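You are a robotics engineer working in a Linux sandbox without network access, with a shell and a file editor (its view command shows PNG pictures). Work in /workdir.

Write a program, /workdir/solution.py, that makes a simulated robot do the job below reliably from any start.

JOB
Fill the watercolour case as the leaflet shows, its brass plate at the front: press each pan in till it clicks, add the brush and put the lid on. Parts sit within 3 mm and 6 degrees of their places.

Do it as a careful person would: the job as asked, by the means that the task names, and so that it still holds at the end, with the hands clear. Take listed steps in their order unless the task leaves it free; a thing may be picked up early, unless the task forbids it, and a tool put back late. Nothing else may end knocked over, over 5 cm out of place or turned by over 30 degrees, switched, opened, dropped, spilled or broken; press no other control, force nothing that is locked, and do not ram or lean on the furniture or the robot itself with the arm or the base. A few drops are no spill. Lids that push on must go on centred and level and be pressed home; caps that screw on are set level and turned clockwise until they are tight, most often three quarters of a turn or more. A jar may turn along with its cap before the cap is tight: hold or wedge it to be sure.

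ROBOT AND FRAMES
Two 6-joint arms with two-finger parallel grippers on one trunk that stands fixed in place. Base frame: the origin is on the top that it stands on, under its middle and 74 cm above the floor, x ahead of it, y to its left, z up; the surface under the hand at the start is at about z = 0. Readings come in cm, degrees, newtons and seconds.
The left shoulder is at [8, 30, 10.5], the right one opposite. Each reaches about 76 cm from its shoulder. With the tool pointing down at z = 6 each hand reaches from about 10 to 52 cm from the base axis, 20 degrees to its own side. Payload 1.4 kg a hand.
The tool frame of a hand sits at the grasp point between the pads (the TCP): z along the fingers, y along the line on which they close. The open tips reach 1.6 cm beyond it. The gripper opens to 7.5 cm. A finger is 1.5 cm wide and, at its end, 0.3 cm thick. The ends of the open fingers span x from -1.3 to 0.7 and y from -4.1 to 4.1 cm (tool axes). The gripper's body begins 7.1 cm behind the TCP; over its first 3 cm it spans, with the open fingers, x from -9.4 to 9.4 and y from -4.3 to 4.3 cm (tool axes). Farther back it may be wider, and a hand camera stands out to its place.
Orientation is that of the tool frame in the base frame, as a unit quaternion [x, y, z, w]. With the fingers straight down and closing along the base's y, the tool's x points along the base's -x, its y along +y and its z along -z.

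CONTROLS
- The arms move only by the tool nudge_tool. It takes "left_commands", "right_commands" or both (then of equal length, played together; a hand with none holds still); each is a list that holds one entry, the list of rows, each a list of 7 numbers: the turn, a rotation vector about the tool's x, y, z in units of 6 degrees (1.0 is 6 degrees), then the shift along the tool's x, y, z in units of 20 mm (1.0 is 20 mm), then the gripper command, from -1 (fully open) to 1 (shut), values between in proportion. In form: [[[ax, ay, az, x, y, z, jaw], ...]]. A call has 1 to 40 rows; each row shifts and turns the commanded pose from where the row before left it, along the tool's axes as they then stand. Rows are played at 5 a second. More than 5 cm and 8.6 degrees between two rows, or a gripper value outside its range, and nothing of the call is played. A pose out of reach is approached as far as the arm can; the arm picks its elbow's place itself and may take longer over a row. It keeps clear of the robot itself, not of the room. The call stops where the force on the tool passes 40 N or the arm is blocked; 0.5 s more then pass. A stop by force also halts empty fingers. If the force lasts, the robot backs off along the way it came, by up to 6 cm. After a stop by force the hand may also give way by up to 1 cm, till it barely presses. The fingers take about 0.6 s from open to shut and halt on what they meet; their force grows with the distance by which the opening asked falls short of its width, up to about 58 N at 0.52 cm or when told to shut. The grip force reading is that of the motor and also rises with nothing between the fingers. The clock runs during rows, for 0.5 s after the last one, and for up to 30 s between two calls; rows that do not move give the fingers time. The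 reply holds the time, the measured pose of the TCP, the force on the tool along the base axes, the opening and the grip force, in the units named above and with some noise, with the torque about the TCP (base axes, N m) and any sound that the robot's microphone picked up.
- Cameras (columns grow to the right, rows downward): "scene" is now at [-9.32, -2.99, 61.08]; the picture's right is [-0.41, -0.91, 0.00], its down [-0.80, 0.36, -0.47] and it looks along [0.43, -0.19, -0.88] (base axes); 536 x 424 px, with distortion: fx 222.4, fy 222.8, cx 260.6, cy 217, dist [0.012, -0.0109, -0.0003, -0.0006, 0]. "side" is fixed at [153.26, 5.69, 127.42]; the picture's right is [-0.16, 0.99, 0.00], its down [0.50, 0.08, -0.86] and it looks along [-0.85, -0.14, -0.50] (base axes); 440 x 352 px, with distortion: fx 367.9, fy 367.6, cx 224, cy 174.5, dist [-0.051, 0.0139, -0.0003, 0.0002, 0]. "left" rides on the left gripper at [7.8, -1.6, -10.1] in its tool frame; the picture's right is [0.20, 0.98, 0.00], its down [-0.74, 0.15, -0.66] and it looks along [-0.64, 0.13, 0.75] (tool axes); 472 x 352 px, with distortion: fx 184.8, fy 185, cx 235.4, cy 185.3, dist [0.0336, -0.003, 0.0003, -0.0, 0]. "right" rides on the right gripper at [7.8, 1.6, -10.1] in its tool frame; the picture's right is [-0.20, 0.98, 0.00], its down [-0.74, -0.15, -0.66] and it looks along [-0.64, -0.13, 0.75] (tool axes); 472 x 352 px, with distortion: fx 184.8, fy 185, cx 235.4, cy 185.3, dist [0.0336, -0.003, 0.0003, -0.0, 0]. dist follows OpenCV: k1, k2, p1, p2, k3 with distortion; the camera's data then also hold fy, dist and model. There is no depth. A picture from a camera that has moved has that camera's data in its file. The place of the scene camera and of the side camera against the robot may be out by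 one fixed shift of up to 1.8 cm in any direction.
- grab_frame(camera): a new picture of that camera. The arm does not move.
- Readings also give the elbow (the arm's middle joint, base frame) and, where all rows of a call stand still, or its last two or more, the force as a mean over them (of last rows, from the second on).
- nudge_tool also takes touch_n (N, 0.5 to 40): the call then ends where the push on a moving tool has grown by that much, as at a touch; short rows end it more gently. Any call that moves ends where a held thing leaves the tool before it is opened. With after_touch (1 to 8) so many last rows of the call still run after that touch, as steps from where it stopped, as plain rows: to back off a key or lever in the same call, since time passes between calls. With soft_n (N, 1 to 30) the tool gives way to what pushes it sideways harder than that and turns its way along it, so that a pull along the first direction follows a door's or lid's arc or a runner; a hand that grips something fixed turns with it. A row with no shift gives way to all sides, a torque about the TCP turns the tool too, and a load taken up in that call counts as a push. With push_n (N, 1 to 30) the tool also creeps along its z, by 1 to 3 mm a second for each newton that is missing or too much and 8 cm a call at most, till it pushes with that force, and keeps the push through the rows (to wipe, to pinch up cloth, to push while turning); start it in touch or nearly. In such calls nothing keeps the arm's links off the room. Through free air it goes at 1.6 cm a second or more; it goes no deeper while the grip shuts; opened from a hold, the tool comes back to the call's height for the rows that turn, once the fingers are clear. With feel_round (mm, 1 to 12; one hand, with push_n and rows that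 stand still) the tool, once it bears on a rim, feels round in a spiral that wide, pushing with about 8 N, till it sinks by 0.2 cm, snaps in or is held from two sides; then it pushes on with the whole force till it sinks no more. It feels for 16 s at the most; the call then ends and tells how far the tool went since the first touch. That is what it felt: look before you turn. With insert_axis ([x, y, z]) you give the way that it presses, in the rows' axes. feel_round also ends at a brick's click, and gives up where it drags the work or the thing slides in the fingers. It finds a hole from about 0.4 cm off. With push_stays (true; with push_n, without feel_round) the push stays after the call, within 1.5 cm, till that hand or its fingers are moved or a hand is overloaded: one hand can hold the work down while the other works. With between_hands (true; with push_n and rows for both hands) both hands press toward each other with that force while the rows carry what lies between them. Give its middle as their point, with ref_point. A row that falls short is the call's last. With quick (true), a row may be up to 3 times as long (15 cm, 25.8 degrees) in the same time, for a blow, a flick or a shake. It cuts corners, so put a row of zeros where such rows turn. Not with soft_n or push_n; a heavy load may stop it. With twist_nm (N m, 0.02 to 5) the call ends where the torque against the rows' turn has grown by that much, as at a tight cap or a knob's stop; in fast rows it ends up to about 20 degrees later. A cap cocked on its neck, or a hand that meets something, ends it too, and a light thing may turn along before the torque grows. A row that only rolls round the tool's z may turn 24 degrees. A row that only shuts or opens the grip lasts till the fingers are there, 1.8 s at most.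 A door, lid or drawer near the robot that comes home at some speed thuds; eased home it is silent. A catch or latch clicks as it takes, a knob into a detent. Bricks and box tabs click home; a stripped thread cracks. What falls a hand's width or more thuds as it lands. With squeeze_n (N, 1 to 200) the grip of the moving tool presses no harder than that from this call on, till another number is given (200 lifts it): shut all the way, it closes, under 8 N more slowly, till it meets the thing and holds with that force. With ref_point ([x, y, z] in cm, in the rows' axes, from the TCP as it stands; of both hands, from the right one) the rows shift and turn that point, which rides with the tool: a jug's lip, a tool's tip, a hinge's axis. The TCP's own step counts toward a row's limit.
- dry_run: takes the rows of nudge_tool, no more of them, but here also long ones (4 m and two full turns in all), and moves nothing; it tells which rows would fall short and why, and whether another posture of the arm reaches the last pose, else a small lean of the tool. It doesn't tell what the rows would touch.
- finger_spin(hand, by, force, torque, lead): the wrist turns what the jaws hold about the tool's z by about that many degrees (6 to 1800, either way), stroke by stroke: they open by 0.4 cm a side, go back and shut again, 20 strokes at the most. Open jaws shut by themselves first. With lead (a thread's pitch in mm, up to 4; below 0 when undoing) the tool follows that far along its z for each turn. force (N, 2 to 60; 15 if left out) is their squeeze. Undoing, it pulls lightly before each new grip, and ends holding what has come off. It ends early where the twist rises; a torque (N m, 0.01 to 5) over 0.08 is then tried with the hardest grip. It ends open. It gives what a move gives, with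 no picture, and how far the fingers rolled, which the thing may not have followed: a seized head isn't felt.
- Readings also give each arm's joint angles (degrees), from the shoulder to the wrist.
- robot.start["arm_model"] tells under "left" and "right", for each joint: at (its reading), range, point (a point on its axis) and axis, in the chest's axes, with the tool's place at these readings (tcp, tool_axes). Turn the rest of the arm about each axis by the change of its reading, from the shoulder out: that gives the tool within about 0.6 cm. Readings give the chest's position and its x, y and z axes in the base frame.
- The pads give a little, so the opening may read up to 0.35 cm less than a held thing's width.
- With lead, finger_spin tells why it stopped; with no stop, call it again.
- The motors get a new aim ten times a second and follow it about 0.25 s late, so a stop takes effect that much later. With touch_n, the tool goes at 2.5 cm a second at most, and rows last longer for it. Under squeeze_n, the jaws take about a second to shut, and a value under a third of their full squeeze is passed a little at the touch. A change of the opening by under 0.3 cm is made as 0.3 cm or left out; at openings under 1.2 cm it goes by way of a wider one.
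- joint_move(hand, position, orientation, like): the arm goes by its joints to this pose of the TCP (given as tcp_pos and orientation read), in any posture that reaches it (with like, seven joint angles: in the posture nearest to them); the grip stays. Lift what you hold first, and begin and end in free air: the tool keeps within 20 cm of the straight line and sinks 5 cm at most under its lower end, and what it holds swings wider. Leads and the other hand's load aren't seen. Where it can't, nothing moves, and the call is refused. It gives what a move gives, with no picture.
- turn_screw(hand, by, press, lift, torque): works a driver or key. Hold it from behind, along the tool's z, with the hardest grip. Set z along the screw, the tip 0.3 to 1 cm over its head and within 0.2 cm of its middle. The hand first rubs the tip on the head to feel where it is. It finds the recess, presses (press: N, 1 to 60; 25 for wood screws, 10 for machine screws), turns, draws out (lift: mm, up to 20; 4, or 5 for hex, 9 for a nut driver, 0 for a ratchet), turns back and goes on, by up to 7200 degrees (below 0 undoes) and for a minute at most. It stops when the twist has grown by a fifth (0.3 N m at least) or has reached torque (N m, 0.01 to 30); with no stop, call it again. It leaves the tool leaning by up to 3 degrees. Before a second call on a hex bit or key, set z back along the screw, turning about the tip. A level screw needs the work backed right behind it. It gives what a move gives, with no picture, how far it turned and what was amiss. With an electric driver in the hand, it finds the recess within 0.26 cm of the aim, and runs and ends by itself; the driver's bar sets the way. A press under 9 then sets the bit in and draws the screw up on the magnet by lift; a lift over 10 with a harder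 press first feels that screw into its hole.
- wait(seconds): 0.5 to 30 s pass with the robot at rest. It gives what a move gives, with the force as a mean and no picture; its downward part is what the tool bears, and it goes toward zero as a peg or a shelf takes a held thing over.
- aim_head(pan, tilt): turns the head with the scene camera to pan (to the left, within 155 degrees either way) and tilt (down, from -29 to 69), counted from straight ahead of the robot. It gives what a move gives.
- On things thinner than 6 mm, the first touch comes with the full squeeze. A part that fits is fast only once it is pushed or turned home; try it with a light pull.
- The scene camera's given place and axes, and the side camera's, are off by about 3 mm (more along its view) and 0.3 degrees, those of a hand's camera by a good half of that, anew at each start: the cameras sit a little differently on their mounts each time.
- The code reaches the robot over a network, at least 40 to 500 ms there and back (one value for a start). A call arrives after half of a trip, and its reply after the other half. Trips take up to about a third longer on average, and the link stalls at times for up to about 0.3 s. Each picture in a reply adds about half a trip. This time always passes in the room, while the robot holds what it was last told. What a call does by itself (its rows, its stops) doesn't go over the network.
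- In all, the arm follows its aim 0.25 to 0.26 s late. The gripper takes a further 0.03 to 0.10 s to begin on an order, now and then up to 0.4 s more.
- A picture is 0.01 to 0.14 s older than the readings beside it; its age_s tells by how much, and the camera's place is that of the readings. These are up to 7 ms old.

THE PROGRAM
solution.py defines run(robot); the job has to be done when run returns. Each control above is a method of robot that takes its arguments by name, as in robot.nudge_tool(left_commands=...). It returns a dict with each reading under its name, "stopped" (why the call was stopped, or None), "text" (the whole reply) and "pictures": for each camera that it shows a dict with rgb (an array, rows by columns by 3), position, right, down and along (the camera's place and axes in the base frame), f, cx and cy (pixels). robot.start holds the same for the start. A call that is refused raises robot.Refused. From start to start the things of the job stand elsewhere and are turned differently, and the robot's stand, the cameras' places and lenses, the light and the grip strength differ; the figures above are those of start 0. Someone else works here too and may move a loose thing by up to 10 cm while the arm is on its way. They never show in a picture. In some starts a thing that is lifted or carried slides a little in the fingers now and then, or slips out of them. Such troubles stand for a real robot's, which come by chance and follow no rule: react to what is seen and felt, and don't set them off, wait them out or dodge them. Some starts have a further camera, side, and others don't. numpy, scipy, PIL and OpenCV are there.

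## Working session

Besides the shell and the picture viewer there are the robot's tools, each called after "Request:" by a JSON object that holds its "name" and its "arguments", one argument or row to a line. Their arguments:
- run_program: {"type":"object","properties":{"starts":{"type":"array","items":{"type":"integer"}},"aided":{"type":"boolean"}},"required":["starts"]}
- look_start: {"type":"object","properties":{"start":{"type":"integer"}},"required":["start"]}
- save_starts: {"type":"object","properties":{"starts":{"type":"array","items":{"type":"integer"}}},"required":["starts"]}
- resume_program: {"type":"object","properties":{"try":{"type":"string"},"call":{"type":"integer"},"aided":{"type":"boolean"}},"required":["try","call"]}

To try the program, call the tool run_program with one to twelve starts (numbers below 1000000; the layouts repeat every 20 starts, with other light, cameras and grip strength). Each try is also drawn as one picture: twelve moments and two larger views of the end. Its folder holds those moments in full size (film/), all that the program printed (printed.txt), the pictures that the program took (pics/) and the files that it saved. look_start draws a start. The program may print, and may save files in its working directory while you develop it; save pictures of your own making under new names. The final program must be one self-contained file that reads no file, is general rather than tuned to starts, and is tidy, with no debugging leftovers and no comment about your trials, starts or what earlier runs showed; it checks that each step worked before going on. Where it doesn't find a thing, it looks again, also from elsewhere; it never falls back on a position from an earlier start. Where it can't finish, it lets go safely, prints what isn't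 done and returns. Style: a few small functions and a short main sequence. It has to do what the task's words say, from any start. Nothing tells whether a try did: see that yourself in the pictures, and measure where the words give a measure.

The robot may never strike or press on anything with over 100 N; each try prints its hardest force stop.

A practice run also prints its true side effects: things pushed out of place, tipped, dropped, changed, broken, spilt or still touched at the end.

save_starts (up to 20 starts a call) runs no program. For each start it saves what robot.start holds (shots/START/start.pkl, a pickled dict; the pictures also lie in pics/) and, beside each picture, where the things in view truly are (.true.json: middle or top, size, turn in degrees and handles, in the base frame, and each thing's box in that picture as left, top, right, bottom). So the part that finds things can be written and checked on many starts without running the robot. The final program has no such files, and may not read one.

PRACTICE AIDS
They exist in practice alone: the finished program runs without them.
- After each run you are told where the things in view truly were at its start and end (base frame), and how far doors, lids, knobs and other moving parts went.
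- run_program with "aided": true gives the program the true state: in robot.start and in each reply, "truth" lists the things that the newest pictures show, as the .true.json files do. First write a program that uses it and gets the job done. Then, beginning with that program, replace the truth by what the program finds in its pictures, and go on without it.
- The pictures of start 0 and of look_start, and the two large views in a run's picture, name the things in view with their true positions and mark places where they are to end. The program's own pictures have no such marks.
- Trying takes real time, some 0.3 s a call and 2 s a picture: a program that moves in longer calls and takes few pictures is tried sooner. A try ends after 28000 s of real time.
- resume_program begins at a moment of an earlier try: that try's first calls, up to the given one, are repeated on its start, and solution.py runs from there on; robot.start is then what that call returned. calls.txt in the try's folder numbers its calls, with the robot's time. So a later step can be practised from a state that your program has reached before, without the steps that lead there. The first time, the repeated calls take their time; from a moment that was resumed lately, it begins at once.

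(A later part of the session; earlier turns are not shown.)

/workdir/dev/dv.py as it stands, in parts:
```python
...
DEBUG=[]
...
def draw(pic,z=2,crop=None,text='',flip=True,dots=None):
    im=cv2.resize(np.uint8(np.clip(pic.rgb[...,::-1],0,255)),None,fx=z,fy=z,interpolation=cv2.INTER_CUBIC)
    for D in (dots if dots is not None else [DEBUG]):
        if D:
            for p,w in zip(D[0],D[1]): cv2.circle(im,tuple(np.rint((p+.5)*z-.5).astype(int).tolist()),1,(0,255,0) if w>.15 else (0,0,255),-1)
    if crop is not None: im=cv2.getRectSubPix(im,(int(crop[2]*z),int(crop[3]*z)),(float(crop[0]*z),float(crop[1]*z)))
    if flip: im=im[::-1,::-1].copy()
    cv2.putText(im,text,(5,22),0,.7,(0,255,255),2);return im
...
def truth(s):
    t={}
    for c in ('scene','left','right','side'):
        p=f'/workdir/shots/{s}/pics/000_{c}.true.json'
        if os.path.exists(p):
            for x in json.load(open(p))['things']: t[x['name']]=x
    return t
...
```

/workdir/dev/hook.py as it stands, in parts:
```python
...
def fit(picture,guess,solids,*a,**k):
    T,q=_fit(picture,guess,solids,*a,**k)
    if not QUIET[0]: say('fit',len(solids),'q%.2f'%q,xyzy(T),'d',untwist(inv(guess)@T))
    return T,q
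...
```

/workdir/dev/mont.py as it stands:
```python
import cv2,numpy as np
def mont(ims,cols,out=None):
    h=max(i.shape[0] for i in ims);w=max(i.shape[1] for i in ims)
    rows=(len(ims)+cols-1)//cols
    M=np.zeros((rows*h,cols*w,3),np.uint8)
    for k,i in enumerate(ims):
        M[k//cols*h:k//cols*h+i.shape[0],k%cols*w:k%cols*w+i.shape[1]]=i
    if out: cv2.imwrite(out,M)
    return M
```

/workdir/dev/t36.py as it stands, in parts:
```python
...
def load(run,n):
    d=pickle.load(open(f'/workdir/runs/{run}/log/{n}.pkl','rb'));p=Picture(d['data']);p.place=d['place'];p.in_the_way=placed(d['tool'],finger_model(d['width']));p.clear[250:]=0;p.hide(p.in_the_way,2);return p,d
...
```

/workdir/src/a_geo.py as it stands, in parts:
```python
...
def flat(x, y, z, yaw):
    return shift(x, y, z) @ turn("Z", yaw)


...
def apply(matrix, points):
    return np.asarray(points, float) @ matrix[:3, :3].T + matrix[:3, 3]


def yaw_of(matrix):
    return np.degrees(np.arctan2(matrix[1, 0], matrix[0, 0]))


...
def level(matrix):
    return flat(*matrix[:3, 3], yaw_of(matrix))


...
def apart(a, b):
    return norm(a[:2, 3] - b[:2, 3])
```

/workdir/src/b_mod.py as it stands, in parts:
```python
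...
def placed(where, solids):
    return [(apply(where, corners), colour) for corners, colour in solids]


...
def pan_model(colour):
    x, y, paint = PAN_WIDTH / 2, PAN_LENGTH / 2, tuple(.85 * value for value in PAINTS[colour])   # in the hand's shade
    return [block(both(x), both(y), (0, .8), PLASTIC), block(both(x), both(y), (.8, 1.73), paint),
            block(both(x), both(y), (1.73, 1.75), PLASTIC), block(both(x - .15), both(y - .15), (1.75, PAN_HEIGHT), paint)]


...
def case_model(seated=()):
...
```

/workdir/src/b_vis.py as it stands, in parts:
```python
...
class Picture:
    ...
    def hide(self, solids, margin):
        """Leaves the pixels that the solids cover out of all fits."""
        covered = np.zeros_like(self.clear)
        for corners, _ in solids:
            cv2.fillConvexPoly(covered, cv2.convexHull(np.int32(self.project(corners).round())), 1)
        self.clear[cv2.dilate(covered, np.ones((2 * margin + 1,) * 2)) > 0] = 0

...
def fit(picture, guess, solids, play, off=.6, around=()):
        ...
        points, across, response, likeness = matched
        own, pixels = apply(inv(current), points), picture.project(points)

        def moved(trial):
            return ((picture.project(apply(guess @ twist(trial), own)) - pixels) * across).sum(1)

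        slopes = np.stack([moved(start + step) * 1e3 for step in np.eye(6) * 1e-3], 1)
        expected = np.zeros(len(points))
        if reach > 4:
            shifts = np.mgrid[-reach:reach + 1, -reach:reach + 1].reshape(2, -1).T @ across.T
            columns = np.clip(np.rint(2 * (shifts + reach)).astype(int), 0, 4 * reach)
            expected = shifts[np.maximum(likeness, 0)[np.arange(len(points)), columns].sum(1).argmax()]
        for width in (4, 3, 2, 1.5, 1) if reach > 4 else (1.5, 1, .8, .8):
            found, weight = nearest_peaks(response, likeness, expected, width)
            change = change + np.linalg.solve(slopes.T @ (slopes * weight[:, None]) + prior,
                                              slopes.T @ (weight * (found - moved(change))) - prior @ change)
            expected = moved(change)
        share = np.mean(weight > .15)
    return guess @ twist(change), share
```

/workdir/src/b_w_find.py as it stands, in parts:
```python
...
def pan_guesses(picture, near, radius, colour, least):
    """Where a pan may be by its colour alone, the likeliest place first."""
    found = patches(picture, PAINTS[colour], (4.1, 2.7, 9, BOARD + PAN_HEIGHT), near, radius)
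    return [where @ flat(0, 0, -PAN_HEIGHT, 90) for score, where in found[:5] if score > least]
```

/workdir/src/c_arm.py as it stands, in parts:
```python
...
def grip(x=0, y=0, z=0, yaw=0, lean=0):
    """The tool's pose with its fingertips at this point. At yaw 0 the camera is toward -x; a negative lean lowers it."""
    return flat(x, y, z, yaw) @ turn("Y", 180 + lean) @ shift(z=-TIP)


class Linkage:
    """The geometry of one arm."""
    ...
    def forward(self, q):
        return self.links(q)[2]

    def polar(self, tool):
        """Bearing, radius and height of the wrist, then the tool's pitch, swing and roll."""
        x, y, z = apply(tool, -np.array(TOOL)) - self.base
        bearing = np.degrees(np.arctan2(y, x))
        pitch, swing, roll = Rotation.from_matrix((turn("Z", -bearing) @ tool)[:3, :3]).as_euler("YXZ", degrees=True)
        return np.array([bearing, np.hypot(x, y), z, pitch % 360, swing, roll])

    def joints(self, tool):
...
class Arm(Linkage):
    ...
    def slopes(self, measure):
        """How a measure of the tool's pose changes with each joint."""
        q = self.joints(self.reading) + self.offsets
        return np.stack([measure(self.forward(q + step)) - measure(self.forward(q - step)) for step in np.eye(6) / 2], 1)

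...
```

```bash
cd /workdir && cat dev/dv.py dev/t36.py; ls runs | tail -12; grep -n -B12 -A3 'TROUBLE' runs/018_start18/trace.txt | grep -v 'miss' | cut -c1-170 | head -70
```

```text
import sys,pickle,json,time,os
DEBUG=[]
for f in sorted(os.listdir('/workdir/src')):
    if f[0]<'x': exec(compile(open('/workdir/src/'+f).read().replace('        share = np.mean(weight > .15)\n','        share = np.mean(weight > .15);DEBUG[:] = pixels + expected[:, None] * across, weight, found - expected, own, across\n'),f,'exec'))
from mont import mont
np.set_printoptions(precision=2,suppress=True,linewidth=200)
def rd(r,h): return pose(r[h+'_tcp_pos'],Rotation.from_quat(r[h+'_orientation']).as_matrix())
def draw(pic,z=2,crop=None,text='',flip=True,dots=None):
    im=cv2.resize(np.uint8(np.clip(pic.rgb[...,::-1],0,255)),None,fx=z,fy=z,interpolation=cv2.INTER_CUBIC)
    for D in (dots if dots is not None else [DEBUG]):
        if D:
            for p,w in zip(D[0],D[1]): cv2.circle(im,tuple(np.rint((p+.5)*z-.5).astype(int).tolist()),1,(0,255,0) if w>.15 else (0,0,255),-1)
    if crop is not None: im=cv2.getRectSubPix(im,(int(crop[2]*z),int(crop[3]*z)),(float(crop[0]*z),float(crop[1]*z)))
    if flip: im=im[::-1,::-1].copy()
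    cv2.putText(im,text,(5,22),0,.7,(0,255,255),2);return im
def start(s): return pickle.load(open(f'/workdir/shots/{s}/start.pkl','rb'))
def truth(s):
    t={}
    for c in ('scene','left','right','side'):
        p=f'/workdir/shots/{s}/pics/000_{c}.true.json'
        if os.path.exists(p):
            for x in json.load(open(p))['things']: t[x['name']]=x
    return t
def refine(items,make,g,keys,iters=4,play=(3,3,3,2,2,2),spacing=.25,sg=.3):
    """items: [pic,pose,around]; returns refined geometry. The prior on poses stays at the first guess."""
    g=dict(g);first=[i[1] for i in items]
    for it in range(iters):
        H=np.eye(len(keys))/sg**2;b=np.zeros(len(keys));qs=[]
        for item,T0 in zip(items,first):
            pic,T,ar=item[:3];S=make(g,item);T,q=fit(pic,T0,S,play,ar,(8,3,3),spacing);item[1]=T;qs.append(q)
            if q<.3: continue
            px,w,r,own,n=DEBUG;P=edge_points(S,spacing)[0]
            from scipy.spatial import cKDTree
            idx=cKDTree(P).query(own)[1];u=pic.project(apply(T,own))
            pr=lambda T,P:((pic.project(apply(T,P))-u)*n).sum(1)
            Jp=np.stack([pr(T@twist(e),own)*1e3 for e in np.eye(6)*1e-3],1);Jg=[]
            for k in keys:
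                P2=edge_points(make({**g,k:g[k]+1e-6},item),spacing)[0]
                if len(P2)!=len(P): P2=2*P-edge_points(make({**g,k:g[k]-1e-6},item),spacing)[0]
                Jg.append(pr(T,own+(P2-P)[idx]*1e3)*1e3)
            Jg=np.array(Jg).T;W=w[:,None];Pr=np.diag(1/np.square(play))
            A=inv(Jp.T@(W*Jp)+Pr);C=Jg.T@(W*Jp)
            H+=Jg.T@(W*Jg)-C@A@C.T;b+=Jg.T@(w*r)-C@A@(Jp.T@(w*r)-Pr@untwist(inv(T0)@T))
        for k,v in zip(keys,np.linalg.solve(H,b)): g[k]+=v
        print(it,round(np.mean(qs),3),{k:round(float(g[k]),3) for k in keys})
    return g
from dv import *
def load(run,n):
    d=pickle.load(open(f'/workdir/runs/{run}/log/{n}.pkl','rb'));p=Picture(d['data']);p.place=d['place'];p.in_the_way=placed(d['tool'],finger_model(d['width']));p.clear[250:]=0;p.hide(p.in_the_way,2);return p,d
if __name__=='__main__':
  ims=[]
  for n in (23,30,37,53):
    p,d=load('015_start4',n);ims.append(draw(p,1.5,text=str(n),dots=[]))
  cv2.imwrite('/tmp/a.png',np.vstack([np.hstack(ims[:2]),np.hstack(ims[2:])]))
016_start16
016_start2
017_start10
017_start12
018_start0
018_start1
018_start10
018_start12
018_start14
018_start16
018_start18
018_start2
640-316 t504.8 right n3  p[25.54, 10.29, 3.91] F[0.9, 2.2, 0.4] g5.8 
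642-317 t506.1 right n1 {'squeeze_n': 50} p[25.56, 10.34, 3.94] F[3.7, 6.4, 1.8] g4.29 
643-  # < take_pan [26.16 11.46 1.18 | -90.9 t0.0]
644-  # > fit_in 317 [-9.50 -3.80 1.20 | 0.0 t0.0]
645-318 t508.0 right n6  p[25.64, 10.31, 7.79] F[0.2, -1.1, -2.2] g4.29 
647-319 t510.1 right n7  p[21.62, -1.98, 7.8] F[1.0, 2.6, 0.4] g4.29 
648-    # look 320 right [22.19 -0.61 7.70 | -80.0 t165.2] off [-0.58  0.63 -0.68 -2.32 -2.17 -2.41]
649-    # fit 4 q0.93 [21.91 -0.32 5.30 | -79.6 t10.4] d [-0.01  1.5  -0.03 -0.04 -0.01 -0.  ]
650-    # fit 33 q0.42 [28.77 -9.18 -0.09 | -78.5 t1.3] d [ 0.    1.3   0.28  0.05  0.81 -0.09]
651:    # TROUBLE fit_in the case is not where it was
652-    # truth fit_in blue w ([20.7, -0.9, 6.2], -80.0, 9) rel (array([-9.09, -4.85,  6.2 ]), -1.0, 9)
653:  # TROUBLE add_pan the case is not where it was
654-  # truth add_pan blue w ([20.7, -0.9, 6.2], -80.0, 9) rel (array([-9.09, -4.85,  6.2 ]), -1.0, 9)
655-# > let_go 320
656-321 t512.8 right n7  p[25.58, 10.25, 6.5] F[-1.9, -3.2, -0.3] g4.29 
--
691-341 t547.6 right n3  p[25.61, 10.25, 3.93] F[1.5, 2.4, 0.8] g5.8 
693-342 t549.0 right n1 {'squeeze_n': 50} p[25.67, 10.43, 4.12] F[0.3, -0.2, 0.0] g4.29 
694-  # < take_pan [26.06 11.58 1.05 | -90.9 t0.0]
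695-  # > fit_in 342 [-9.50 -3.80 1.20 | 0.0 t0.0]
696-343 t551.0 right n6  p[25.64, 10.31, 8.28] F[1.3, 2.6, -0.9] g4.29 
698-344 t553.1 right n7  p[21.7, -2.04, 8.28] F[1.7, 4.1, 0.5] g4.29 
699-    # look 345 right [22.24 -0.66 8.20 | -80.1 t165.0] off [-0.58  0.64 -0.67 -2.3  -2.17 -2.4 ]
700-    # fit 4 q0.95 [21.97 -0.45 5.55 | -79.7 t10.1] d [-0.1   1.29 -0.14  0.11  0.01  0.06]
701-    # fit 33 q0.40 [28.75 -9.17 -0.07 | -78.5 t1.3] d [ 0.05  1.27  0.34  0.04  0.78 -0.07]
702:    # TROUBLE fit_in the case is not where it was
703-    # truth fit_in blue w ([20.8, -1.0, 6.4], -80.0, 9) rel (array([-8.98, -4.78,  6.4 ]), -1.0, 9)
704:  # TROUBLE add_pan the case is not where it was
705-  # truth add_pan blue w ([20.8, -1.0, 6.4], -80.0, 9) rel (array([-8.98, -4.78,  6.4 ]), -1.0, 9)
706-# > let_go 345
707-346 t555.8 right n7  p[25.48, 10.29, 6.47] F[-0.9, -2.8, -0.3] g4.29 
--
733-361 t584.7 right n3  p[25.49, 10.09, 4.26] F[1.8, 2.7, 1.1] g5.8 
735-362 t586.0 right n1 {'squeeze_n': 50} p[25.48, 10.1, 4.18] F[-0.5, -2.8, -0.5] g4.29 
736-  # < take_pan [26.03 11.32 1.11 | -91.1 t0.0]
737-  # > fit_in 362 [-9.50 -3.80 1.20 | 0.0 t0.0]
738-363 t588.0 right n6  p[25.5, 9.97, 7.94] F[0.6, -0.9, -1.7] g4.29 
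740-364 t590.1 right n7  p[21.86, -2.03, 8.36] F[1.4, 3.0, 0.9] g4.29 
741-    # look 365 right [22.41 -0.69 8.24 | -80.1 t165.2] off [-0.58  0.66 -0.65 -2.28 -2.16 -2.38]
742-    # fit 4 q0.94 [22.11 -0.30 5.57 | -79.7 t10.3] d [-0.01  1.27 -0.01  0.03  0.01 -0.02]
743-    # fit 33 q0.41 [28.74 -9.22 -0.09 | -78.5 t1.1] d [ 0.02  1.07  0.29  0.08  0.77 -0.09]
744:    # TROUBLE fit_in the case is not where it was
745-    # truth fit_in blue w ([20.9, -0.9, 6.5], -80.0, 9) rel (array([-9.06, -4.66,  6.5 ]), -1.0, 9)
746:  # TROUBLE add_pan the case is not where it was
747-  # truth add_pan blue w ([20.9, -0.9, 6.5], -80.0, 9) rel (array([-9.06, -4.66,  6.5 ]), -1.0, 9)
748-# > let_go 365
749-366 t592.8 right n7  p[25.42, 10.11, 7.0] F[-1.6, -6.6, -2.0] g4.29 
--
776-382 t621.8 right n4  p[25.35, 10.15, 4.24] F[2.1, 3.9, 0.8] g5.8 
778-383 t623.4 right n1 {'squeeze_n': 50} p[25.35, 10.17, 4.12] F[2.0, 4.5, -0.8] g4.29 
779-  # < take_pan [25.83 11.34 1.13 | -91.0 t0.0]
780-  # > fit_in 383 [-9.50 -3.80 1.20 | 0.0 t0.0]
781-384 t625.4 right n6  p[25.36, 10.2, 8.27] F[2.6, 4.5, 0.7] g4.29 
783-385 t627.5 right n7  p[21.79, -1.98, 8.11] F[2.2, 2.6, 1.3] g4.29 
784-    # look 386 right [22.34 -0.66 7.97 | -80.1 t165.1] off [-0.58  0.64 -0.62 -2.25 -2.15 -2.38]
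785-    # fit 4 q0.95 [22.02 -0.27 5.39 | -79.6 t10.4] d [-0.01  1.18 -0.02 -0.01 -0.   -0.  ]
786-    # fit 33 q0.39 [28.70 -9.14 -0.06 | -78.7 t0.6] d [ 0.05  0.62  0.16 -0.01  0.73 -0.06]
787:    # TROUBLE fit_in the case is not where it was
788-    # truth fit_in blue w ([20.9, -0.8, 6.3], -80.0, 9) rel (array([-9.15, -4.64,  6.3 ]), -1.0, 9)
789:  # TROUBLE add_pan the case is not where it was
790-  # truth add_pan blue w ([20.9, -0.8, 6.3], -80.0, 9) rel (array([-9.15, -4.64,  6.3 ]), -1.0, 9)
791-# > let_go 386
792-387 t630.1 right n7  p[25.37, 10.26, 7.09] F[-1.7, -5.2, -0.5] g4.29 
--
824-405 t663.0 right n3  p[25.46, 9.94, 4.04] F[0.6, 2.1, 1.0] g5.8 
826-406 t664.5 right n1 {'squeeze_n': 50} p[25.5, 9.91, 4.05] F[-1.8, -2.7, 0.6] g4.29 
827-  # < take_pan [25.95 11.24 1.07 | -91.0 t0.0]
828-  # > fit_in 406 [-9.50 -3.80 1.20 | 0.0 t0.0]
829-407 t666.5 right n6  p[25.49, 9.91, 7.96] F[0.1, 0.7, -2.1] g4.29 
831-408 t668.6 right n7  p[21.84, -2.21, 8.39] F[2.1, 2.2, 1.0] g4.29 
```

```bash
cd /workdir/dev && cat > t50.py <<'E'
from t36 import *
p,d=load('018_start18',320)
print(d['case'][:3,3],d['truth']['watercolour case'])
ims=[]
p.hide(placed(d['tool']@d['held'],pan_model('blue')),2)
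for off in (1.3,2.5):
    T,q=fit(p,d['case'],case_model(d['seated']),(2,2,2,1,1,1),off);print(q,T[:3,3],yaw_of(T))
    ims.append(draw(p,2,text='%.2f'%q))
cv2.imwrite('/tmp/a.png',np.vstack(ims))
E
python3 t50.py; grep -n 'find_case\|fit 33\|fit 30\|> add_pan' ../runs/018_start18/trace.txt | sed -n 1,60p | cut -c1-130 | tail -32
```

```text
[27.97 -9.29  0.  ] {'name': 'watercolour case', 'centre': [27.2, -8.9, 1.9], 'size': [25.0, 17.8, 3.8], 'yaw': -79.0, 'tilt': 0, 'foot_top_z': [0.0, 3.8]}
0.42576687116564416 [28.77 -9.18 -0.09] -78.53858728835789
0.4269938650306748 [28.77 -9.18 -0.09] -78.54257213516851
468:# > add_pan 230 red
470:  # find_case [27.95 -9.27 0.00 | -78.7 t0.3]
498:  # find_case [27.96 -9.27 -0.01 | -78.8 t0.3]
529:    # fit 30 q0.87 [28.68 -8.66 0.03 | -78.6 t0.1] d [-0.03  0.1   0.18 -0.46  0.82  0.03]
534:    # fit 30 q0.87 [28.56 -8.47 0.04 | -78.3 t0.2] d [ 0.17  0.04  0.27 -0.23 -0.08  0.02]
559:    # fit 30 q0.88 [28.63 -8.45 0.06 | -78.5 t0.3] d [ 0.24  0.04 -0.18 -0.03  0.1   0.04]
564:    # fit 30 q0.89 [28.70 -8.53 -0.03 | -78.7 t0.2] d [ 0.01  0.03 -0.25  0.06  0.12 -0.05]
585:# > add_pan 286 blue
587:  # find_case [27.97 -9.29 -0.03 | -78.8 t0.3]
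615:  # find_case [27.97 -9.29 -0.03 | -78.8 t0.3]
650:    # fit 33 q0.42 [28.77 -9.18 -0.09 | -78.5 t1.3] d [ 0.    1.3   0.28  0.05  0.81 -0.09]
663:# > add_pan 325 blue
665:  # find_case [27.98 -9.29 -0.05 | -78.8 t0.3]
701:    # fit 33 q0.40 [28.75 -9.17 -0.07 | -78.5 t1.3] d [ 0.05  1.27  0.34  0.04  0.78 -0.07]
714:# > add_pan 350 blue
716:  # find_case [27.97 -9.29 -0.03 | -78.8 t0.3]
743:    # fit 33 q0.41 [28.74 -9.22 -0.09 | -78.5 t1.1] d [ 0.02  1.07  0.29  0.08  0.77 -0.09]
756:# > add_pan 370 blue
758:  # find_case [27.98 -9.29 -0.05 | -78.8 t0.3]
786:    # fit 33 q0.39 [28.70 -9.14 -0.06 | -78.7 t0.6] d [ 0.05  0.62  0.16 -0.01  0.73 -0.06]
799:# > add_pan 391 blue
801:  # find_case [27.97 -9.29 -0.03 | -78.8 t0.3]
834:    # fit 33 q0.39 [28.67 -9.13 -0.05 | -78.8 t0.3] d [ 0.13  0.28  0.04 -0.02  0.71 -0.05]
847:# > add_pan 414 blue
849:  # find_case [27.99 -9.29 -0.05 | -78.8 t0.3]
877:    # fit 33 q0.40 [28.66 -9.15 -0.04 | -78.7 t0.3] d [ 0.09  0.29  0.11 -0.01  0.69 -0.04]
890:# > add_pan 435 blue
892:  # find_case [27.97 -9.29 -0.03 | -78.8 t0.3]
921:    # fit 33 q0.41 [28.65 -9.22 -0.07 | -78.8 t0.4] d [-0.01  0.38  0.04  0.07  0.68 -0.07]
934:# > add_pan 456 blue
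936:  # find_case [27.97 -9.29 -0.03 | -78.8 t0.3]
970:    # fit 33 q0.38 [28.60 -9.08 -0.04 | -78.8 t0.1] d [ 0.13  0.01 -0.01 -0.08  0.65 -0.04]
```

View /tmp/a.png

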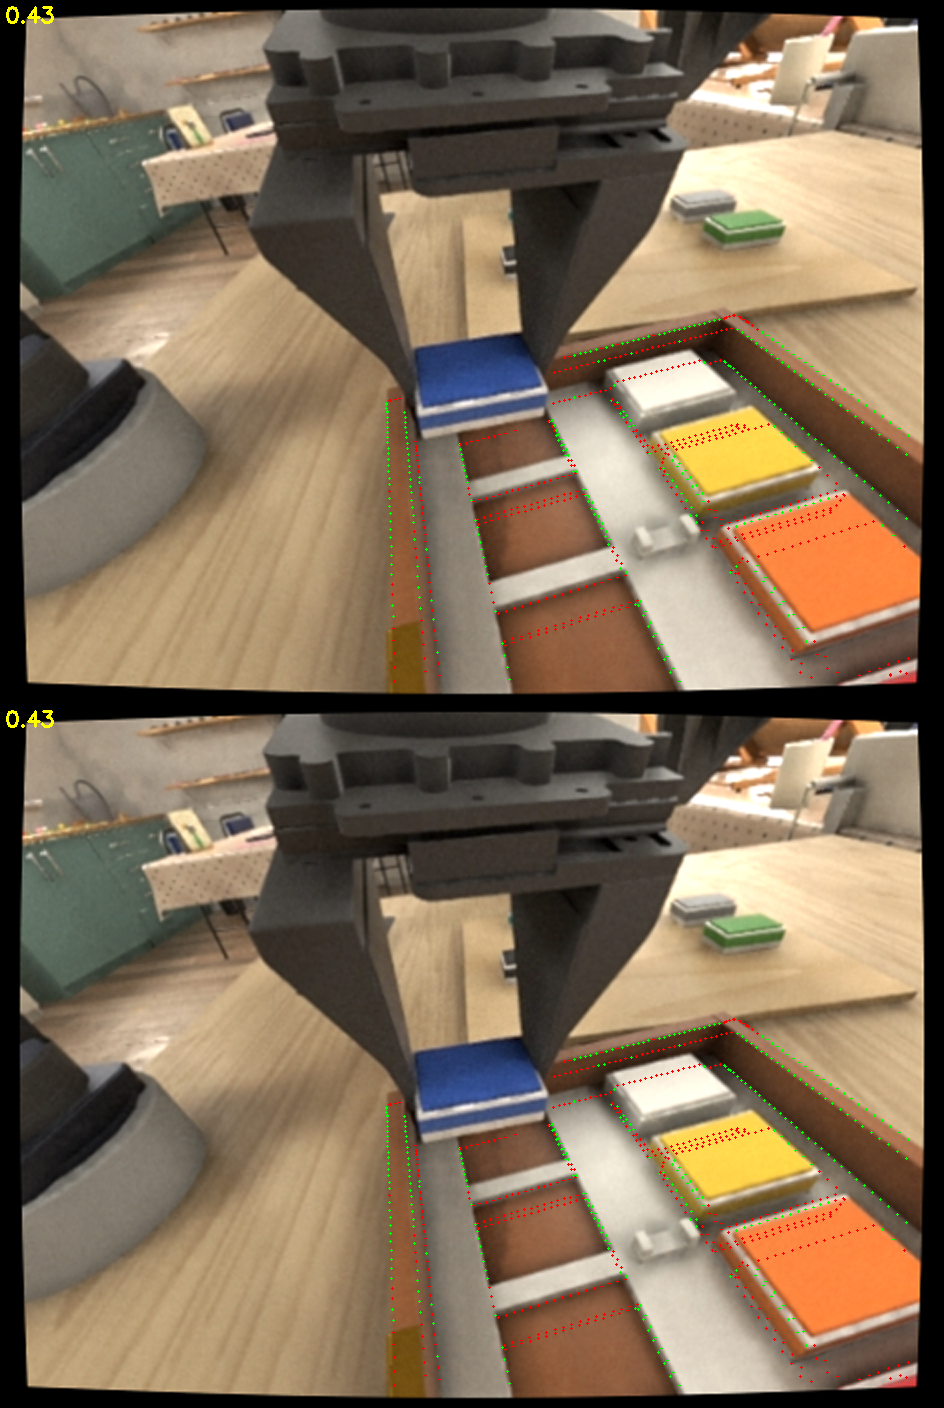

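```bash
cd /workdir && cp -r src /tmp/src_v2 && python3 - <<'E'
import re
p='src/b_vis.py';s=open(p).read()
old=s[s.index("        if reach > 4:\n            shifts"):s.index("        for width in (4, 3")]
new='''        if reach > 4:   # first slide the thing in its own plane to where most edges match
            shifts = np.mgrid[-off:off:25j, -off:off:25j].reshape(2, -1).T @ slopes[:, 3:5].T
            columns = np.clip(np.rint(2 * (shifts + reach)).astype(int), -1, 4 * reach + 1)
            merits = np.pad(np.maximum(likeness, 0), ((0, 0), (0, 1)))
            expected = shifts[merits[np.arange(len(points)), columns].sum(1).argmax()]
'''
s=s.replace(old,new);open(p,'w').write(s)
E
cd dev && cat > t51.py <<'E'
from t36 import *
import glob,re
G={}
for f in sorted(os.listdir('/tmp/src_v2')): exec(open('/tmp/src_v2/'+f).read(),G)
rng=np.random.default_rng(0);items=[]
for run in sorted(glob.glob('/workdir/runs/018_start*')):
    L=open(run+'/trace.txt').read().split('\n')
    for i,l in enumerate(L):
        m=re.search(r'# look (\d+) right',l)
        if m and re.search('# fit 4 ',L[i+1]) and re.search(r'# fit \d\d q',L[i+2]): items.append((run.split('/')[-1],int(m[1]),L[i+2]))
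print(len(items))
res=[]
for run,n,l in items[::3]:
    p,d=load(run,n);p.hide(placed(d['tool']@d['held'],pan_model('blue')),2);S=case_model(d['seated'])
    T0,q0=fit(p,d['case'],S,(2,2,2,1,1,1),1.6)
    if q0<.6: print('low',run,n,q0,l[:60]);continue
    for e in (1,1.5,2):
        a=rng.uniform(0,6.28);g=level(T0)@flat(e*np.cos(a),e*np.sin(a),rng.normal()*.15,rng.normal()*.7)
        r=[e]
        for F,off in ((G['fit'],1.3),(fit,1.3),(fit,1.8)):
            T,q=F(p,g,S,(2,2,2,1,1,1),off);r+=[apart(T,T0)<.15, apart(T,T0)>.3 and q>.5]
        res.append(r)
res=np.array(res,float)
for e in (1,1.5,2): print(res[res[:,0]==e].mean(0))
E
time python3 t51.py
```

```text
194
[1.   0.74 0.   0.98 0.   1.   0.  ]
[1.5  0.2  0.05 0.6  0.03 0.97 0.  ]
[2.   0.06 0.02 0.09 0.02 0.68 0.03]
real	0m53.758s
user	1m39.925s
sys	0m0.149s
```

```bash
cd /workdir && sed -i 's/shifts = np.mgrid\[-off:off:25j, -off:off:25j\].reshape(2, -1).T @ slopes\[:, 3:5\].T/shifts = np.mgrid[-1.4:1.4:37j, -1.4:1.4:37j].reshape(2, -1).T @ slopes[:, 3:5].T * off/' src/b_vis.py && cd dev && sed -i 's/res.append(r)/res.append(r);Q.append((apart(T,T0)<.15,q,apart(T,T0)))/; s/^res=\[\]/res=[];Q=[]/; s/for e in (1,1.5,2)/for e in (1,1.5,2,3)/' t51.py && cat >> t51.py <<'E'
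Q=np.array(Q,float);print(np.quantile(Q[Q[:,0]>0,1],[0,.02,.1,.5]),Q[(Q[:,0]==0)&(Q[:,1]>.45)][:,1:])
E
python3 t51.py; grep -n -B14 'TROUBLE take_pan' ../runs/018_start2/trace.txt ../runs/018_start16/trace.txt | grep -v 'miss\|right n\|left n' | cut -c17-170
```

```text
194
[1.   0.74 0.02 1.   0.   1.   0.  ]
[1.5  0.34 0.05 0.72 0.03 0.98 0.  ]
[2.   0.03 0.   0.22 0.   0.8  0.  ]
[3.   0.   0.08 0.   0.2  0.03 0.32]
[0.6  0.74 0.79 0.85] [[0.8  3.79]
 [0.53 3.81]
 [0.81 3.79]
 [0.68 3.8 ]
 [0.5  3.74]
 [0.69 3.8 ]
 [0.51 3.82]
 [0.72 3.8 ]
 [0.45 0.59]
 [0.7  3.8 ]
 [0.54 3.81]
 [0.66 3.81]
 [0.51 3.8 ]
 [0.75 3.8 ]
 [0.65 3.8 ]
 [0.75 3.8 ]
 [0.59 3.81]
 [0.51 3.8 ]
 [0.49 0.76]
 [0.67 3.81]
 [0.54 3.8 ]
 [0.71 3.79]
 [0.52 3.8 ]]
t2/trace.txt-104-    # look 55 right [33.52 14.64 5.47 | -86.4 t163.6] off [ 0.61  1.18 -0.6   3.2   1.46  0.24]
t2/trace.txt-105-    # fit 4 q0.84 [32.57 13.77 1.18 | 92.0 t0.4] d [ 0.01  0.37 -1.26 -0.19  0.13 -0.17]
t2/trace.txt:118:    # TROUBLE take_pan the right hand did not get to its place

t2/trace.txt-321-  # truth fit_in purple w ([29.4, -26.6, 2.2], -94.0, 1) rel (array([9.45, 3.87, 2.2 ]), 0.0, 1)
t2/trace.txt-322-  # < fit_in True
t2/trace.txt-326-# truth add_pan purple w ([29.4, -26.6, 2.2], -94.0, 0) rel (array([9.45, 3.87, 2.2 ]), 0.0, 0)
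t2/trace.txt-327-# > add_pan 160 pink
t2/trace.txt-329-  # find_case [25.31 -16.75 -0.07 | -94.1 t0.1]
t2/trace.txt-330-  # > take_pan 162 pink [-0.55 0.00 2.60 | 180.0 t160.0]
t2/trace.txt-332-    # look 164 right [43.89 8.90 8.26 | -77.5 t155.1] off [ 0.59  0.9  -0.56  2.85  1.49  0.58]
t2/trace.txt:333:    # TROUBLE take_pan the pink pan is not where it was
t2/trace.txt-334-  # TROUBLE add_pan the pink pan is not where it was
t2/trace.txt-335-  # truth add_pan pink w ([42.6, 6.9, 1.9], -88.0, 0) rel (array([-24.89,  14.7 ,   1.9 ]), 6.0, 0)
t2/trace.txt-336-# > let_go 164
t2/trace.txt-337-# > add_pan 164 pink
t2/trace.txt-339-  # find_case [25.34 -16.75 -0.11 | -94.2 t0.2]
t2/trace.txt-340-  # > take_pan 166 pink [-0.55 0.00 2.60 | 180.0 t160.0]
t2/trace.txt-342-    # look 168 right [41.92 7.33 7.63 | -79.4 t158.9] off [ 0.59  0.9  -0.56  2.85  1.49  0.58]
t2/trace.txt-343-    # fit 4 q0.89 [42.14 8.30 2.16 | 92.5 t4.2] d [-1.93 -3.72  2.45 -1.29  0.06  1.26]
t2/trace.txt-346-    # look 170 right [42.74 8.24 4.00 | -87.8 t160.3] off [ 0.59  1.91 -1.12  2.89  1.49  0.72]
t2/trace.txt-347-    # fit 4 q0.17 [41.98 8.54 1.62 | 90.5 t0.1] d [ 0.07  0.02 -1.86  0.23  0.17  0.08]
t2/trace.txt:348:    # TROUBLE take_pan the pink pan is not where it was

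t2/trace.txt-351-# > let_go 170
t2/trace.txt-352-# > add_pan 170 pink
t2/trace.txt-356-  # find_case [25.31 -16.75 -0.07 | -94.1 t0.2]
t2/trace.txt-357-  # > take_pan 173 pink [-0.55 0.00 2.60 | 180.0 t160.0]
t2/trace.txt-359-    # look 175 right [44.27 8.82 8.37 | -77.4 t154.6] off [ 0.59  1.91 -1.12  2.89  1.49  0.72]
t2/trace.txt-360-    # fit 4 q0.90 [43.32 9.38 3.55 | 93.0 t7.3] d [-3.86 -6.21  2.78 -1.55 -0.46  2.65]
t2/trace.txt-363-    # look 177 right [40.95 6.22 5.81 | -88.4 t160.2] off [ 0.59  1.91 -1.12  2.89  1.49  0.72]
t2/trace.txt-364-    # fit 4 q0.05 [43.29 10.05 3.84 | 91.5 t7.2] d [ 0.06  0.05 -1.53  0.7  -0.02  0.22]
t2/trace.txt:365:    # TROUBLE take_pan the pink pan is not where it was

t16/trace.txt-281-  # truth fit_in purple w ([32.3, -29.2, 2.2], -75.0, 1) rel (array([9.5 , 3.77, 2.2 ]), 0.0, 1)
t16/trace.txt-282-  # < fit_in True
t16/trace.txt-286-# truth add_pan purple w ([32.4, -29.2, 2.2], -76.0, 0) rel (array([9.53, 3.87, 2.2 ]), -1.0, 0)
t16/trace.txt-287-# > add_pan 143 pink
t16/trace.txt-289-  # find_case [26.06 -21.21 0.01 | -75.6 t0.4]
t16/trace.txt-290-  # > take_pan 145 pink [0.17 -0.00 2.69 | -0.0 t174.0]
t16/trace.txt-292-    # look 147 right [31.09 -0.63 7.60 | -99.9 t173.9] off [ 0.77  0.19 -0.66  0.03  0.77 -3.26]
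t16/trace.txt-293-    # fit 4 q0.28 [27.50 1.27 1.06 | -94.9 t4.3] d [ 3.14  2.99 15.06 -0.49 -0.17  0.16]
t16/trace.txt:294:    # TROUBLE take_pan the pink pan is not where it was
```

```bash
cd /workdir/dev && cat > t52.py <<'E'
from t36 import *
ims=[]
for run,n in (('018_start2',164),('018_start2',168),('018_start2',170),('018_start2',175),('018_start16',147),('018_start2',177)):
    p,d=load(run,n);near=apply(d['tool'],[0,0,1.6+3])[:2]
    gs=pan_guesses(p,near,5,'pink',0);DEBUG.clear();q=0
    if gs:
        T,q=fit(p,gs[0],pan_model('pink'),(4,4,6,1,1,.8),1);print(n,gs[0][:3,3],T[:3,3],q,[v['centre'] for k,v in d['truth'].items() if 'pink w' in k])
    ims.append(draw(p,3,crop=(225,170,200,150),text='%d %.2f'%(n,q)))
cv2.imwrite('/tmp/a.png',np.vstack([np.hstack(ims[:3]),np.hstack(ims[3:])]))
E
python3 t52.py
```

```text
164 [44.35 14.5   0.9 ] [44.38 12.9   2.01] 0.5555555555555556 [[42.6, 6.9, 1.9]]
168 [42.08  9.64  0.9 ] [42.14  8.3   2.16] 0.8869565217391304 [[42.6, 6.9, 1.9]]
170 [41.65  6.45  0.9 ] [41.57  7.76 -0.24] 0.8969957081545065 [[42.6, 6.9, 1.9]]
175 [43.09 12.78  0.9 ] [43.32  9.38  3.55] 0.9 [[42.6, 6.9, 1.9]]
147 [26.5   1.52  0.9 ] [26.58  1.48  0.86] 0.4040114613180516 [[25.6, 1.1, 1.9]]
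177 [40.64  4.75  0.9 ] [40.58  6.76 -1.02] 0.8838268792710706 [[42.6, 6.9, 1.9]]
```

View /tmp/a.png

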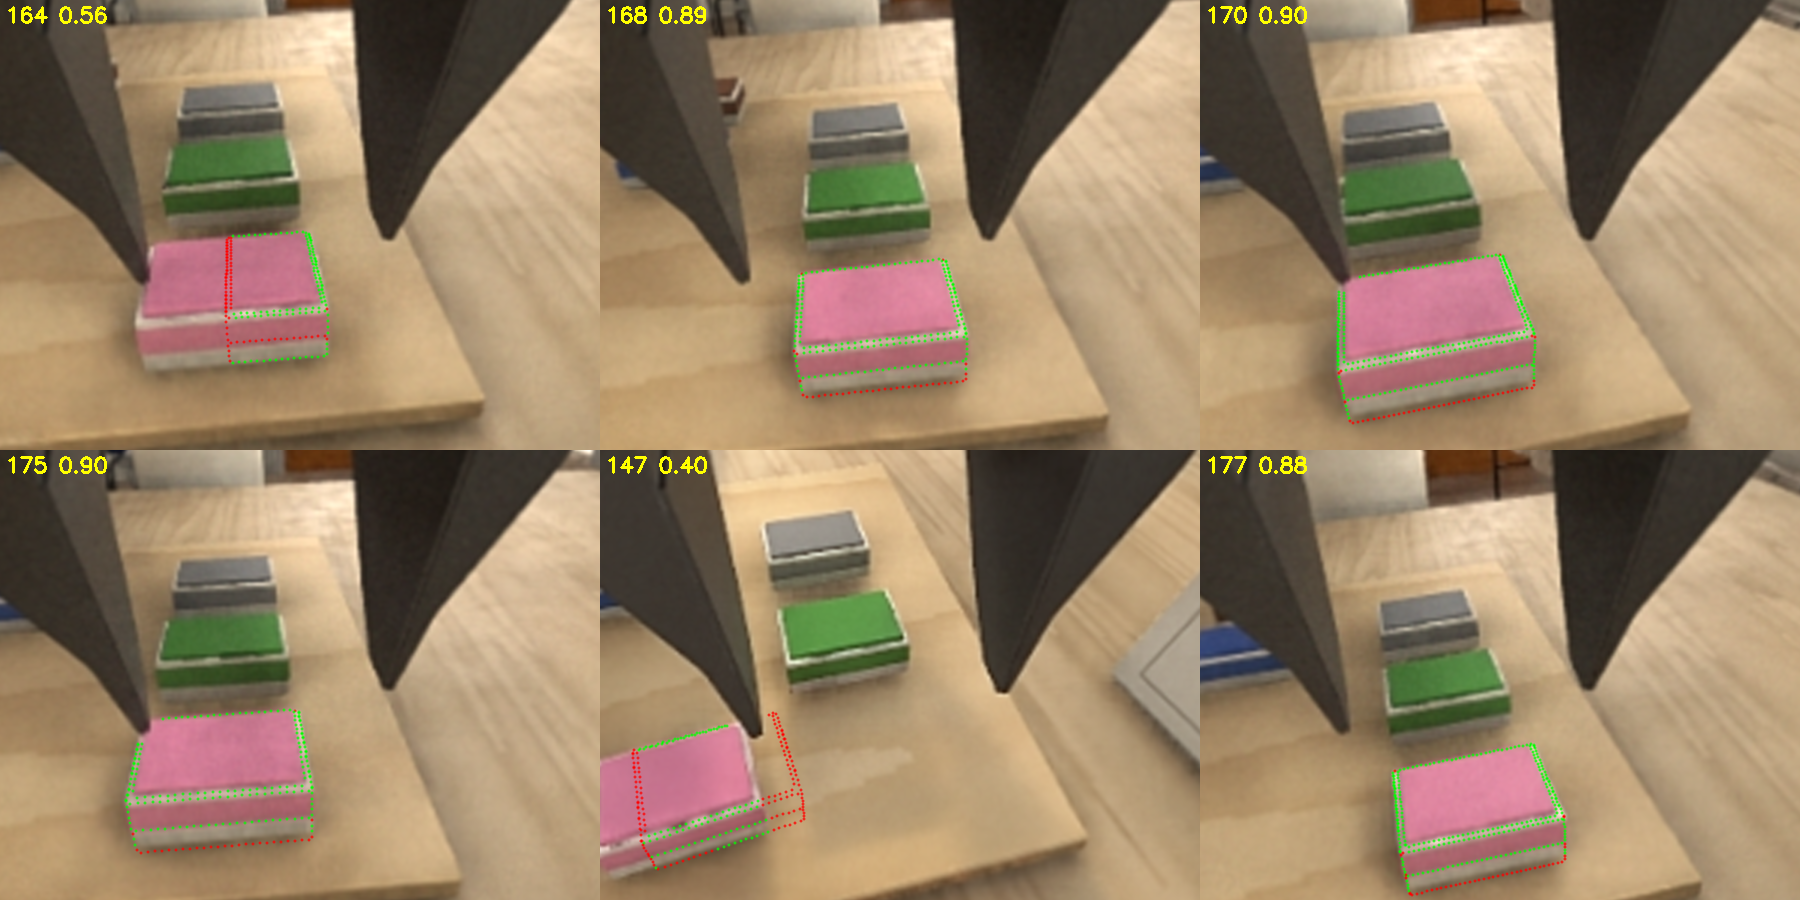

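```bash
cd /workdir/dev && sed -n 327,385p ../runs/018_start2/trace.txt | cut -c1-170; cat > t53.py <<'E'
from t36 import *
L=Linkage('right')
for n in (164,168,170,175,177):
    d=pickle.load(open(f'/workdir/runs/018_start2/log/{n}.pkl','rb'));print(n,d['data']['position'],d['data'].get('age_s'),d['place'][:3,3],L.joints(d['tool']))
E
python3 t53.py
```

```text
# > add_pan 160 pink
161 t267.6 right n19  p[26.54, -52.58, 10.73] F[-2.1, 2.2, -1.8] g5.37 
  # find_case [25.31 -16.75 -0.07 | -94.1 t0.1]
  # > take_pan 162 pink [-0.55 0.00 2.60 | 180.0 t160.0]
163 t275.5 right n28  p[44.71, 9.55, 9.58] F[-5.5, -4.2, -2.3] g5.78 
    # look 164 right [43.89 8.90 8.26 | -77.5 t155.1] off [ 0.59  0.9  -0.56  2.85  1.49  0.58]
    # TROUBLE take_pan the pink pan is not where it was
  # TROUBLE add_pan the pink pan is not where it was
  # truth add_pan pink w ([42.6, 6.9, 1.9], -88.0, 0) rel (array([-24.89,  14.7 ,   1.9 ]), 6.0, 0)
# > let_go 164
# > add_pan 164 pink
165 t282.3 right n29  p[25.17, -54.33, 16.45] F[2.0, -2.0, 1.9] g5.78 
  # find_case [25.34 -16.75 -0.11 | -94.2 t0.2]
  # > take_pan 166 pink [-0.55 0.00 2.60 | 180.0 t160.0]
167 t290.2 right n28  p[42.71, 7.93, 8.05] F[-8.1, -6.6, -3.8] g5.78 
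    # look 168 right [41.92 7.33 7.63 | -79.4 t158.9] off [ 0.59  0.9  -0.56  2.85  1.49  0.58]
    # fit 4 q0.89 [42.14 8.30 2.16 | 92.5 t4.2] d [-1.93 -3.72  2.45 -1.29  0.06  1.26]
169 t292.0 right n4  p[43.79, 9.12, 5.73] F[0.9, 0.5, -3.5] g5.78 
    # miss [ 0.69  0.65 -2.23]
    # look 170 right [42.74 8.24 4.00 | -87.8 t160.3] off [ 0.59  1.91 -1.12  2.89  1.49  0.72]
    # fit 4 q0.17 [41.98 8.54 1.62 | 90.5 t0.1] d [ 0.07  0.02 -1.86  0.23  0.17  0.08]
    # TROUBLE take_pan the pink pan is not where it was
  # TROUBLE add_pan the pink pan is not where it was
  # truth add_pan pink w ([42.6, 6.9, 1.9], -88.0, 0) rel (array([-24.89,  14.7 ,   1.9 ]), 6.0, 0)
# > let_go 170
# > add_pan 170 pink
171 t294.1 right n6  p[42.33, 7.66, 10.84] F[4.4, 4.2, 2.6] g5.78 
  # miss [-1.18 -1.15  1.47]
172 t300.4 right n28  p[26.74, -52.25, 10.13] F[1.7, -1.3, -0.4] g5.78 
  # find_case [25.31 -16.75 -0.07 | -94.1 t0.2]
  # > take_pan 173 pink [-0.55 0.00 2.60 | 180.0 t160.0]
174 t308.3 right n28  p[44.99, 9.35, 10.23] F[-5.9, -4.8, -2.9] g5.78 
    # look 175 right [44.27 8.82 8.37 | -77.4 t154.6] off [ 0.59  1.91 -1.12  2.89  1.49  0.72]
    # fit 4 q0.90 [43.32 9.38 3.55 | 93.0 t7.3] d [-3.86 -6.21  2.78 -1.55 -0.46  2.65]
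176 t310.0 right n4  p[41.67, 6.76, 6.76] F[8.8, 8.6, 1.2] g5.78 
    # miss [-2.35 -2.43 -2.96]
    # look 177 right [40.95 6.22 5.81 | -88.4 t160.2] off [ 0.59  1.91 -1.12  2.89  1.49  0.72]
    # fit 4 q0.05 [43.29 10.05 3.84 | 91.5 t7.2] d [ 0.06  0.05 -1.53  0.7  -0.02  0.22]
    # TROUBLE take_pan the pink pan is not where it was
  # TROUBLE add_pan the pink pan is not where it was
  # truth add_pan pink w ([42.6, 6.9, 1.9], -88.0, 0) rel (array([-24.89,  14.7 ,   1.9 ]), 6.0, 0)
# > let_go 177
# > add_pan 177 pink
178 t311.7 right n4  p[41.79, 6.99, 10.15] F[5.5, 5.7, 2.6] g5.78 
  # miss [0.06 0.19 0.83]
179 t317.8 right n27  p[26.37, -52.12, 10.35] F[1.8, -1.1, 0.2] g5.78 
  # find_case [25.33 -16.75 -0.10 | -94.1 t0.1]
  # > take_pan 180 pink [-0.55 0.00 2.60 | 180.0 t160.0]
181 t325.7 right n28  p[42.81, 7.38, 8.65] F[-5.7, -5.3, -3.1] g5.78 
    # look 182 right [41.88 6.60 7.09 | -80.1 t160.4] off [ 0.59  1.91 -1.12  2.89  1.49  0.72]
    # fit 4 q0.88 [41.79 7.83 0.63 | 92.3 t2.1] d [-0.24 -2.1   2.33  0.58  0.08 -0.27]
183 t327.4 right n4  p[42.58, 7.62, 6.06] F[7.5, 6.3, 2.1] g5.78 
    # miss [-0.09 -0.32 -0.88]
    # look 184 right [41.69 6.92 4.90 | -88.0 t160.9] off [ 0.59  1.75 -1.04  2.9   1.5   0.71]
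    # fit 4 q0.90 [41.52 7.70 0.67 | 92.4 t1.0] d [-0.19 -0.94  0.08 -0.12  0.27 -0.07]
185 t328.9 right n3  p[42.49, 7.6, 6.4] F[5.0, 3.4, 1.7] g5.78 
    # miss [ 0.12 -0.19  0.51]
    # look 186 right [41.67 6.94 5.21 | -87.7 t159.6] off [ 0.59  1.75 -1.04  2.9   1.5   0.71]
    # fit 4 q0.90 [41.43 7.61 0.63 | 92.4 t1.0] d [-0.13 -1.04  0.02 -0.08  0.09 -0.04]
164 [44.43 -2.15 14.32] 0.023 [43.67 -2.56 14.02] [ 44.43  61.49  21.32  78.05 -16.28 -53.83]
168 [42.88 -3.32 14.33] 0.032 [42.16 -3.72 14.15] [ 44.69  58.81  27.09  80.5  -16.33 -53.66]
170 [42.47 -2.22 11.57] 0.047 [41.73 -2.57 10.84] [ 44.88  68.25  16.86  81.58 -14.68 -45.68]
175 [44.69 -2.38 14.94] 0.045 [44.   -2.69 14.05] [ 44.05  61.85  20.44  78.12 -16.47 -54.12]
177 [40.97 -4.28 13.35] 0.04 [40.34 -4.56 12.74] [ 44.1   56.22  36.07  76.73 -16.58 -46.5 ]
```

```bash
cd /workdir/dev && cat > t54.py <<'E'
from dv import *
import glob
R=[]
for f in glob.glob('/workdir/runs/01[678]_start*/moves.pkl'):
    for n,h,free,q0,a0,goal,aim,q,_ in pickle.load(open(f,'rb')):
        if free:
            L=Linkage(h);R.append((goal[2],norm((L.forward(goal)-L.forward(q))[:3,3]),abs(goal-q0).max()))
R=np.array(R)
for lo,hi in ((0,28),(28,32),(32,36),(36,40),(40,45),(45,50),(50,60),(60,80),(80,120),(120,170)):
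    for big in (0,1):
        m=(R[:,0]>=lo)&(R[:,0]<hi)&((R[:,2]>25)==big)
        if m.sum(): print(lo,hi,big,m.sum(),np.quantile(R[m,1],[.5,.9,1]))
L=Linkage('right')
for s in range(20):
    t=truth(s);o=[]
    for k in ('lid','brush'):
        v=[x for n,x in t.items() if k in n and 'board' not in n]
        if v:
            c=v[0].get('centre') or v[0].get('middle');o+=[k,c,np.array([L.joints(grip(c[0],c[1],z,L.polar(grip(c[0],c[1],3))[0]+0,l))[2] for z,l in ((2,0),(6.4,0),(6.4,-10))])]
    print(s,*o)
E
python3 t54.py
```

```text
0 28 0 13 [1.17 2.26 2.46]
0 28 1 4 [1.98 3.54 3.6 ]
28 32 0 6 [0.47 0.77 0.96]
28 32 1 1 [0.4 0.4 0.4]
32 36 0 17 [0.51 1.01 5.68]
32 36 1 15 [0.65 3.45 4.16]
36 40 0 29 [0.4  1.04 4.59]
36 40 1 13 [0.33 0.64 2.77]
40 45 0 82 [0.34 0.79 2.23]
40 45 1 17 [0.43 0.55 0.61]
45 50 0 141 [0.28 0.68 1.08]
45 50 1 18 [0.59 0.91 1.26]
50 60 0 129 [0.26 0.52 1.18]
50 60 1 18 [0.41 1.27 2.54]
60 80 0 291 [0.23 0.49 0.97]
60 80 1 133 [0.31 0.56 2.61]
80 120 0 1002 [0.16 0.32 5.66]
80 120 1 553 [0.23 0.57 6.39]
120 170 0 279 [0.12 0.22 0.48]
120 170 1 52 [0.21 0.38 1.51]
0 lid [30.9, -45.4, 2.7] [105.35  98.02 108.74] brush [34.2, -57.7, 2.2] [71.17 61.97 79.55]
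1 lid [26.2, -55.6, 2.7] [ 95.79  88.31 100.47] brush [25.0, -68.2, 2.2] [55.77 43.21 67.34]
2 lid [33.8, -41.9, 2.7] [102.67  95.33 106.45] brush [32.1, -54.5, 2.2] [85.45 77.54 91.58]
3 lid [31.8, -48.0, 2.7] [ 99.2   91.8  103.44] brush [33.4, -60.5, 2.2] [64.5  54.25 74.13]
4 lid [32.1, -44.6, 2.7] [103.61  96.28 107.25] brush [32.8, -57.2, 2.2] [76.67 68.09 84.13]
5 lid [29.2, -48.9, 2.7] [103.58  96.24 107.21] brush [28.1, -61.5, 2.2] [75.52 66.83 83.15]
6 lid [26.7, -43.4, 2.7] [117.15 109.72 118.79] brush [25.5, -56.0, 2.2] [ 96.13  88.66 100.76]
7 lid [29.9, -45.4, 2.7] [107.63 100.3  110.7 ] brush [32.7, -57.8, 2.2] [75.25 66.52 82.93]
8 lid [32.4, -53.5, 2.7] [87.   79.18 92.91] brush [33.6, -66.1, 2.2] [34.19 13.76 53.53]
9 lid [25.1, -48.6, 2.7] [112.24 104.89 114.62] brush [23.2, -59.6, 2.2] [90.71 83.06 96.07]
10 lid [30.9, -42.5, 2.7] [109.12 101.8  111.99] brush [30.8, -55.2, 2.2] [86.97 79.14 92.88]
11 lid [31.2, -42.2, 2.7] [108.76 101.44 111.68] brush [26.5, -53.9, 2.2] [ 99.14  91.74 103.36]
12 lid [33.7, -54.6, 2.7] [80.99 72.78 87.78] brush [35.3, -67.1, 2.2] [13.76 13.76 40.84]
13 lid [33.8, -44.4, 2.7] [ 99.63  92.23 103.82] brush [33.9, -57.1, 2.2] [73.82 64.95 81.75]
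14 lid [20.2, -51.3, 2.7] [114.91 107.53 116.86] brush [19.3, -64.0, 2.2] [82.99 74.92 89.44]
15 lid [33.0, -46.6, 2.7] [ 98.5   91.09 102.84] brush [29.8, -58.9, 2.2] [79.55 71.22 86.54]
16 lid [22.1, -49.2, 2.7] [116.22 108.81 117.98] brush [18.3, -61.3, 2.2] [92.66 85.08 97.74]
17 lid [33.5, -50.3, 2.7] [90.84 83.2  96.22] brush [31.0, -62.7, 2.2] [63.72 53.32 73.5 ]
18 lid [32.7, -35.6, 2.7] [110.61 103.28 113.28] brush [34.0, -48.2, 2.2] [93.34 85.78 98.38]
19 lid [30.1, -46.3, 2.7] [105.85  98.52 109.17] brush [29.2, -58.9, 2.2] [80.96 72.74 87.74]
```

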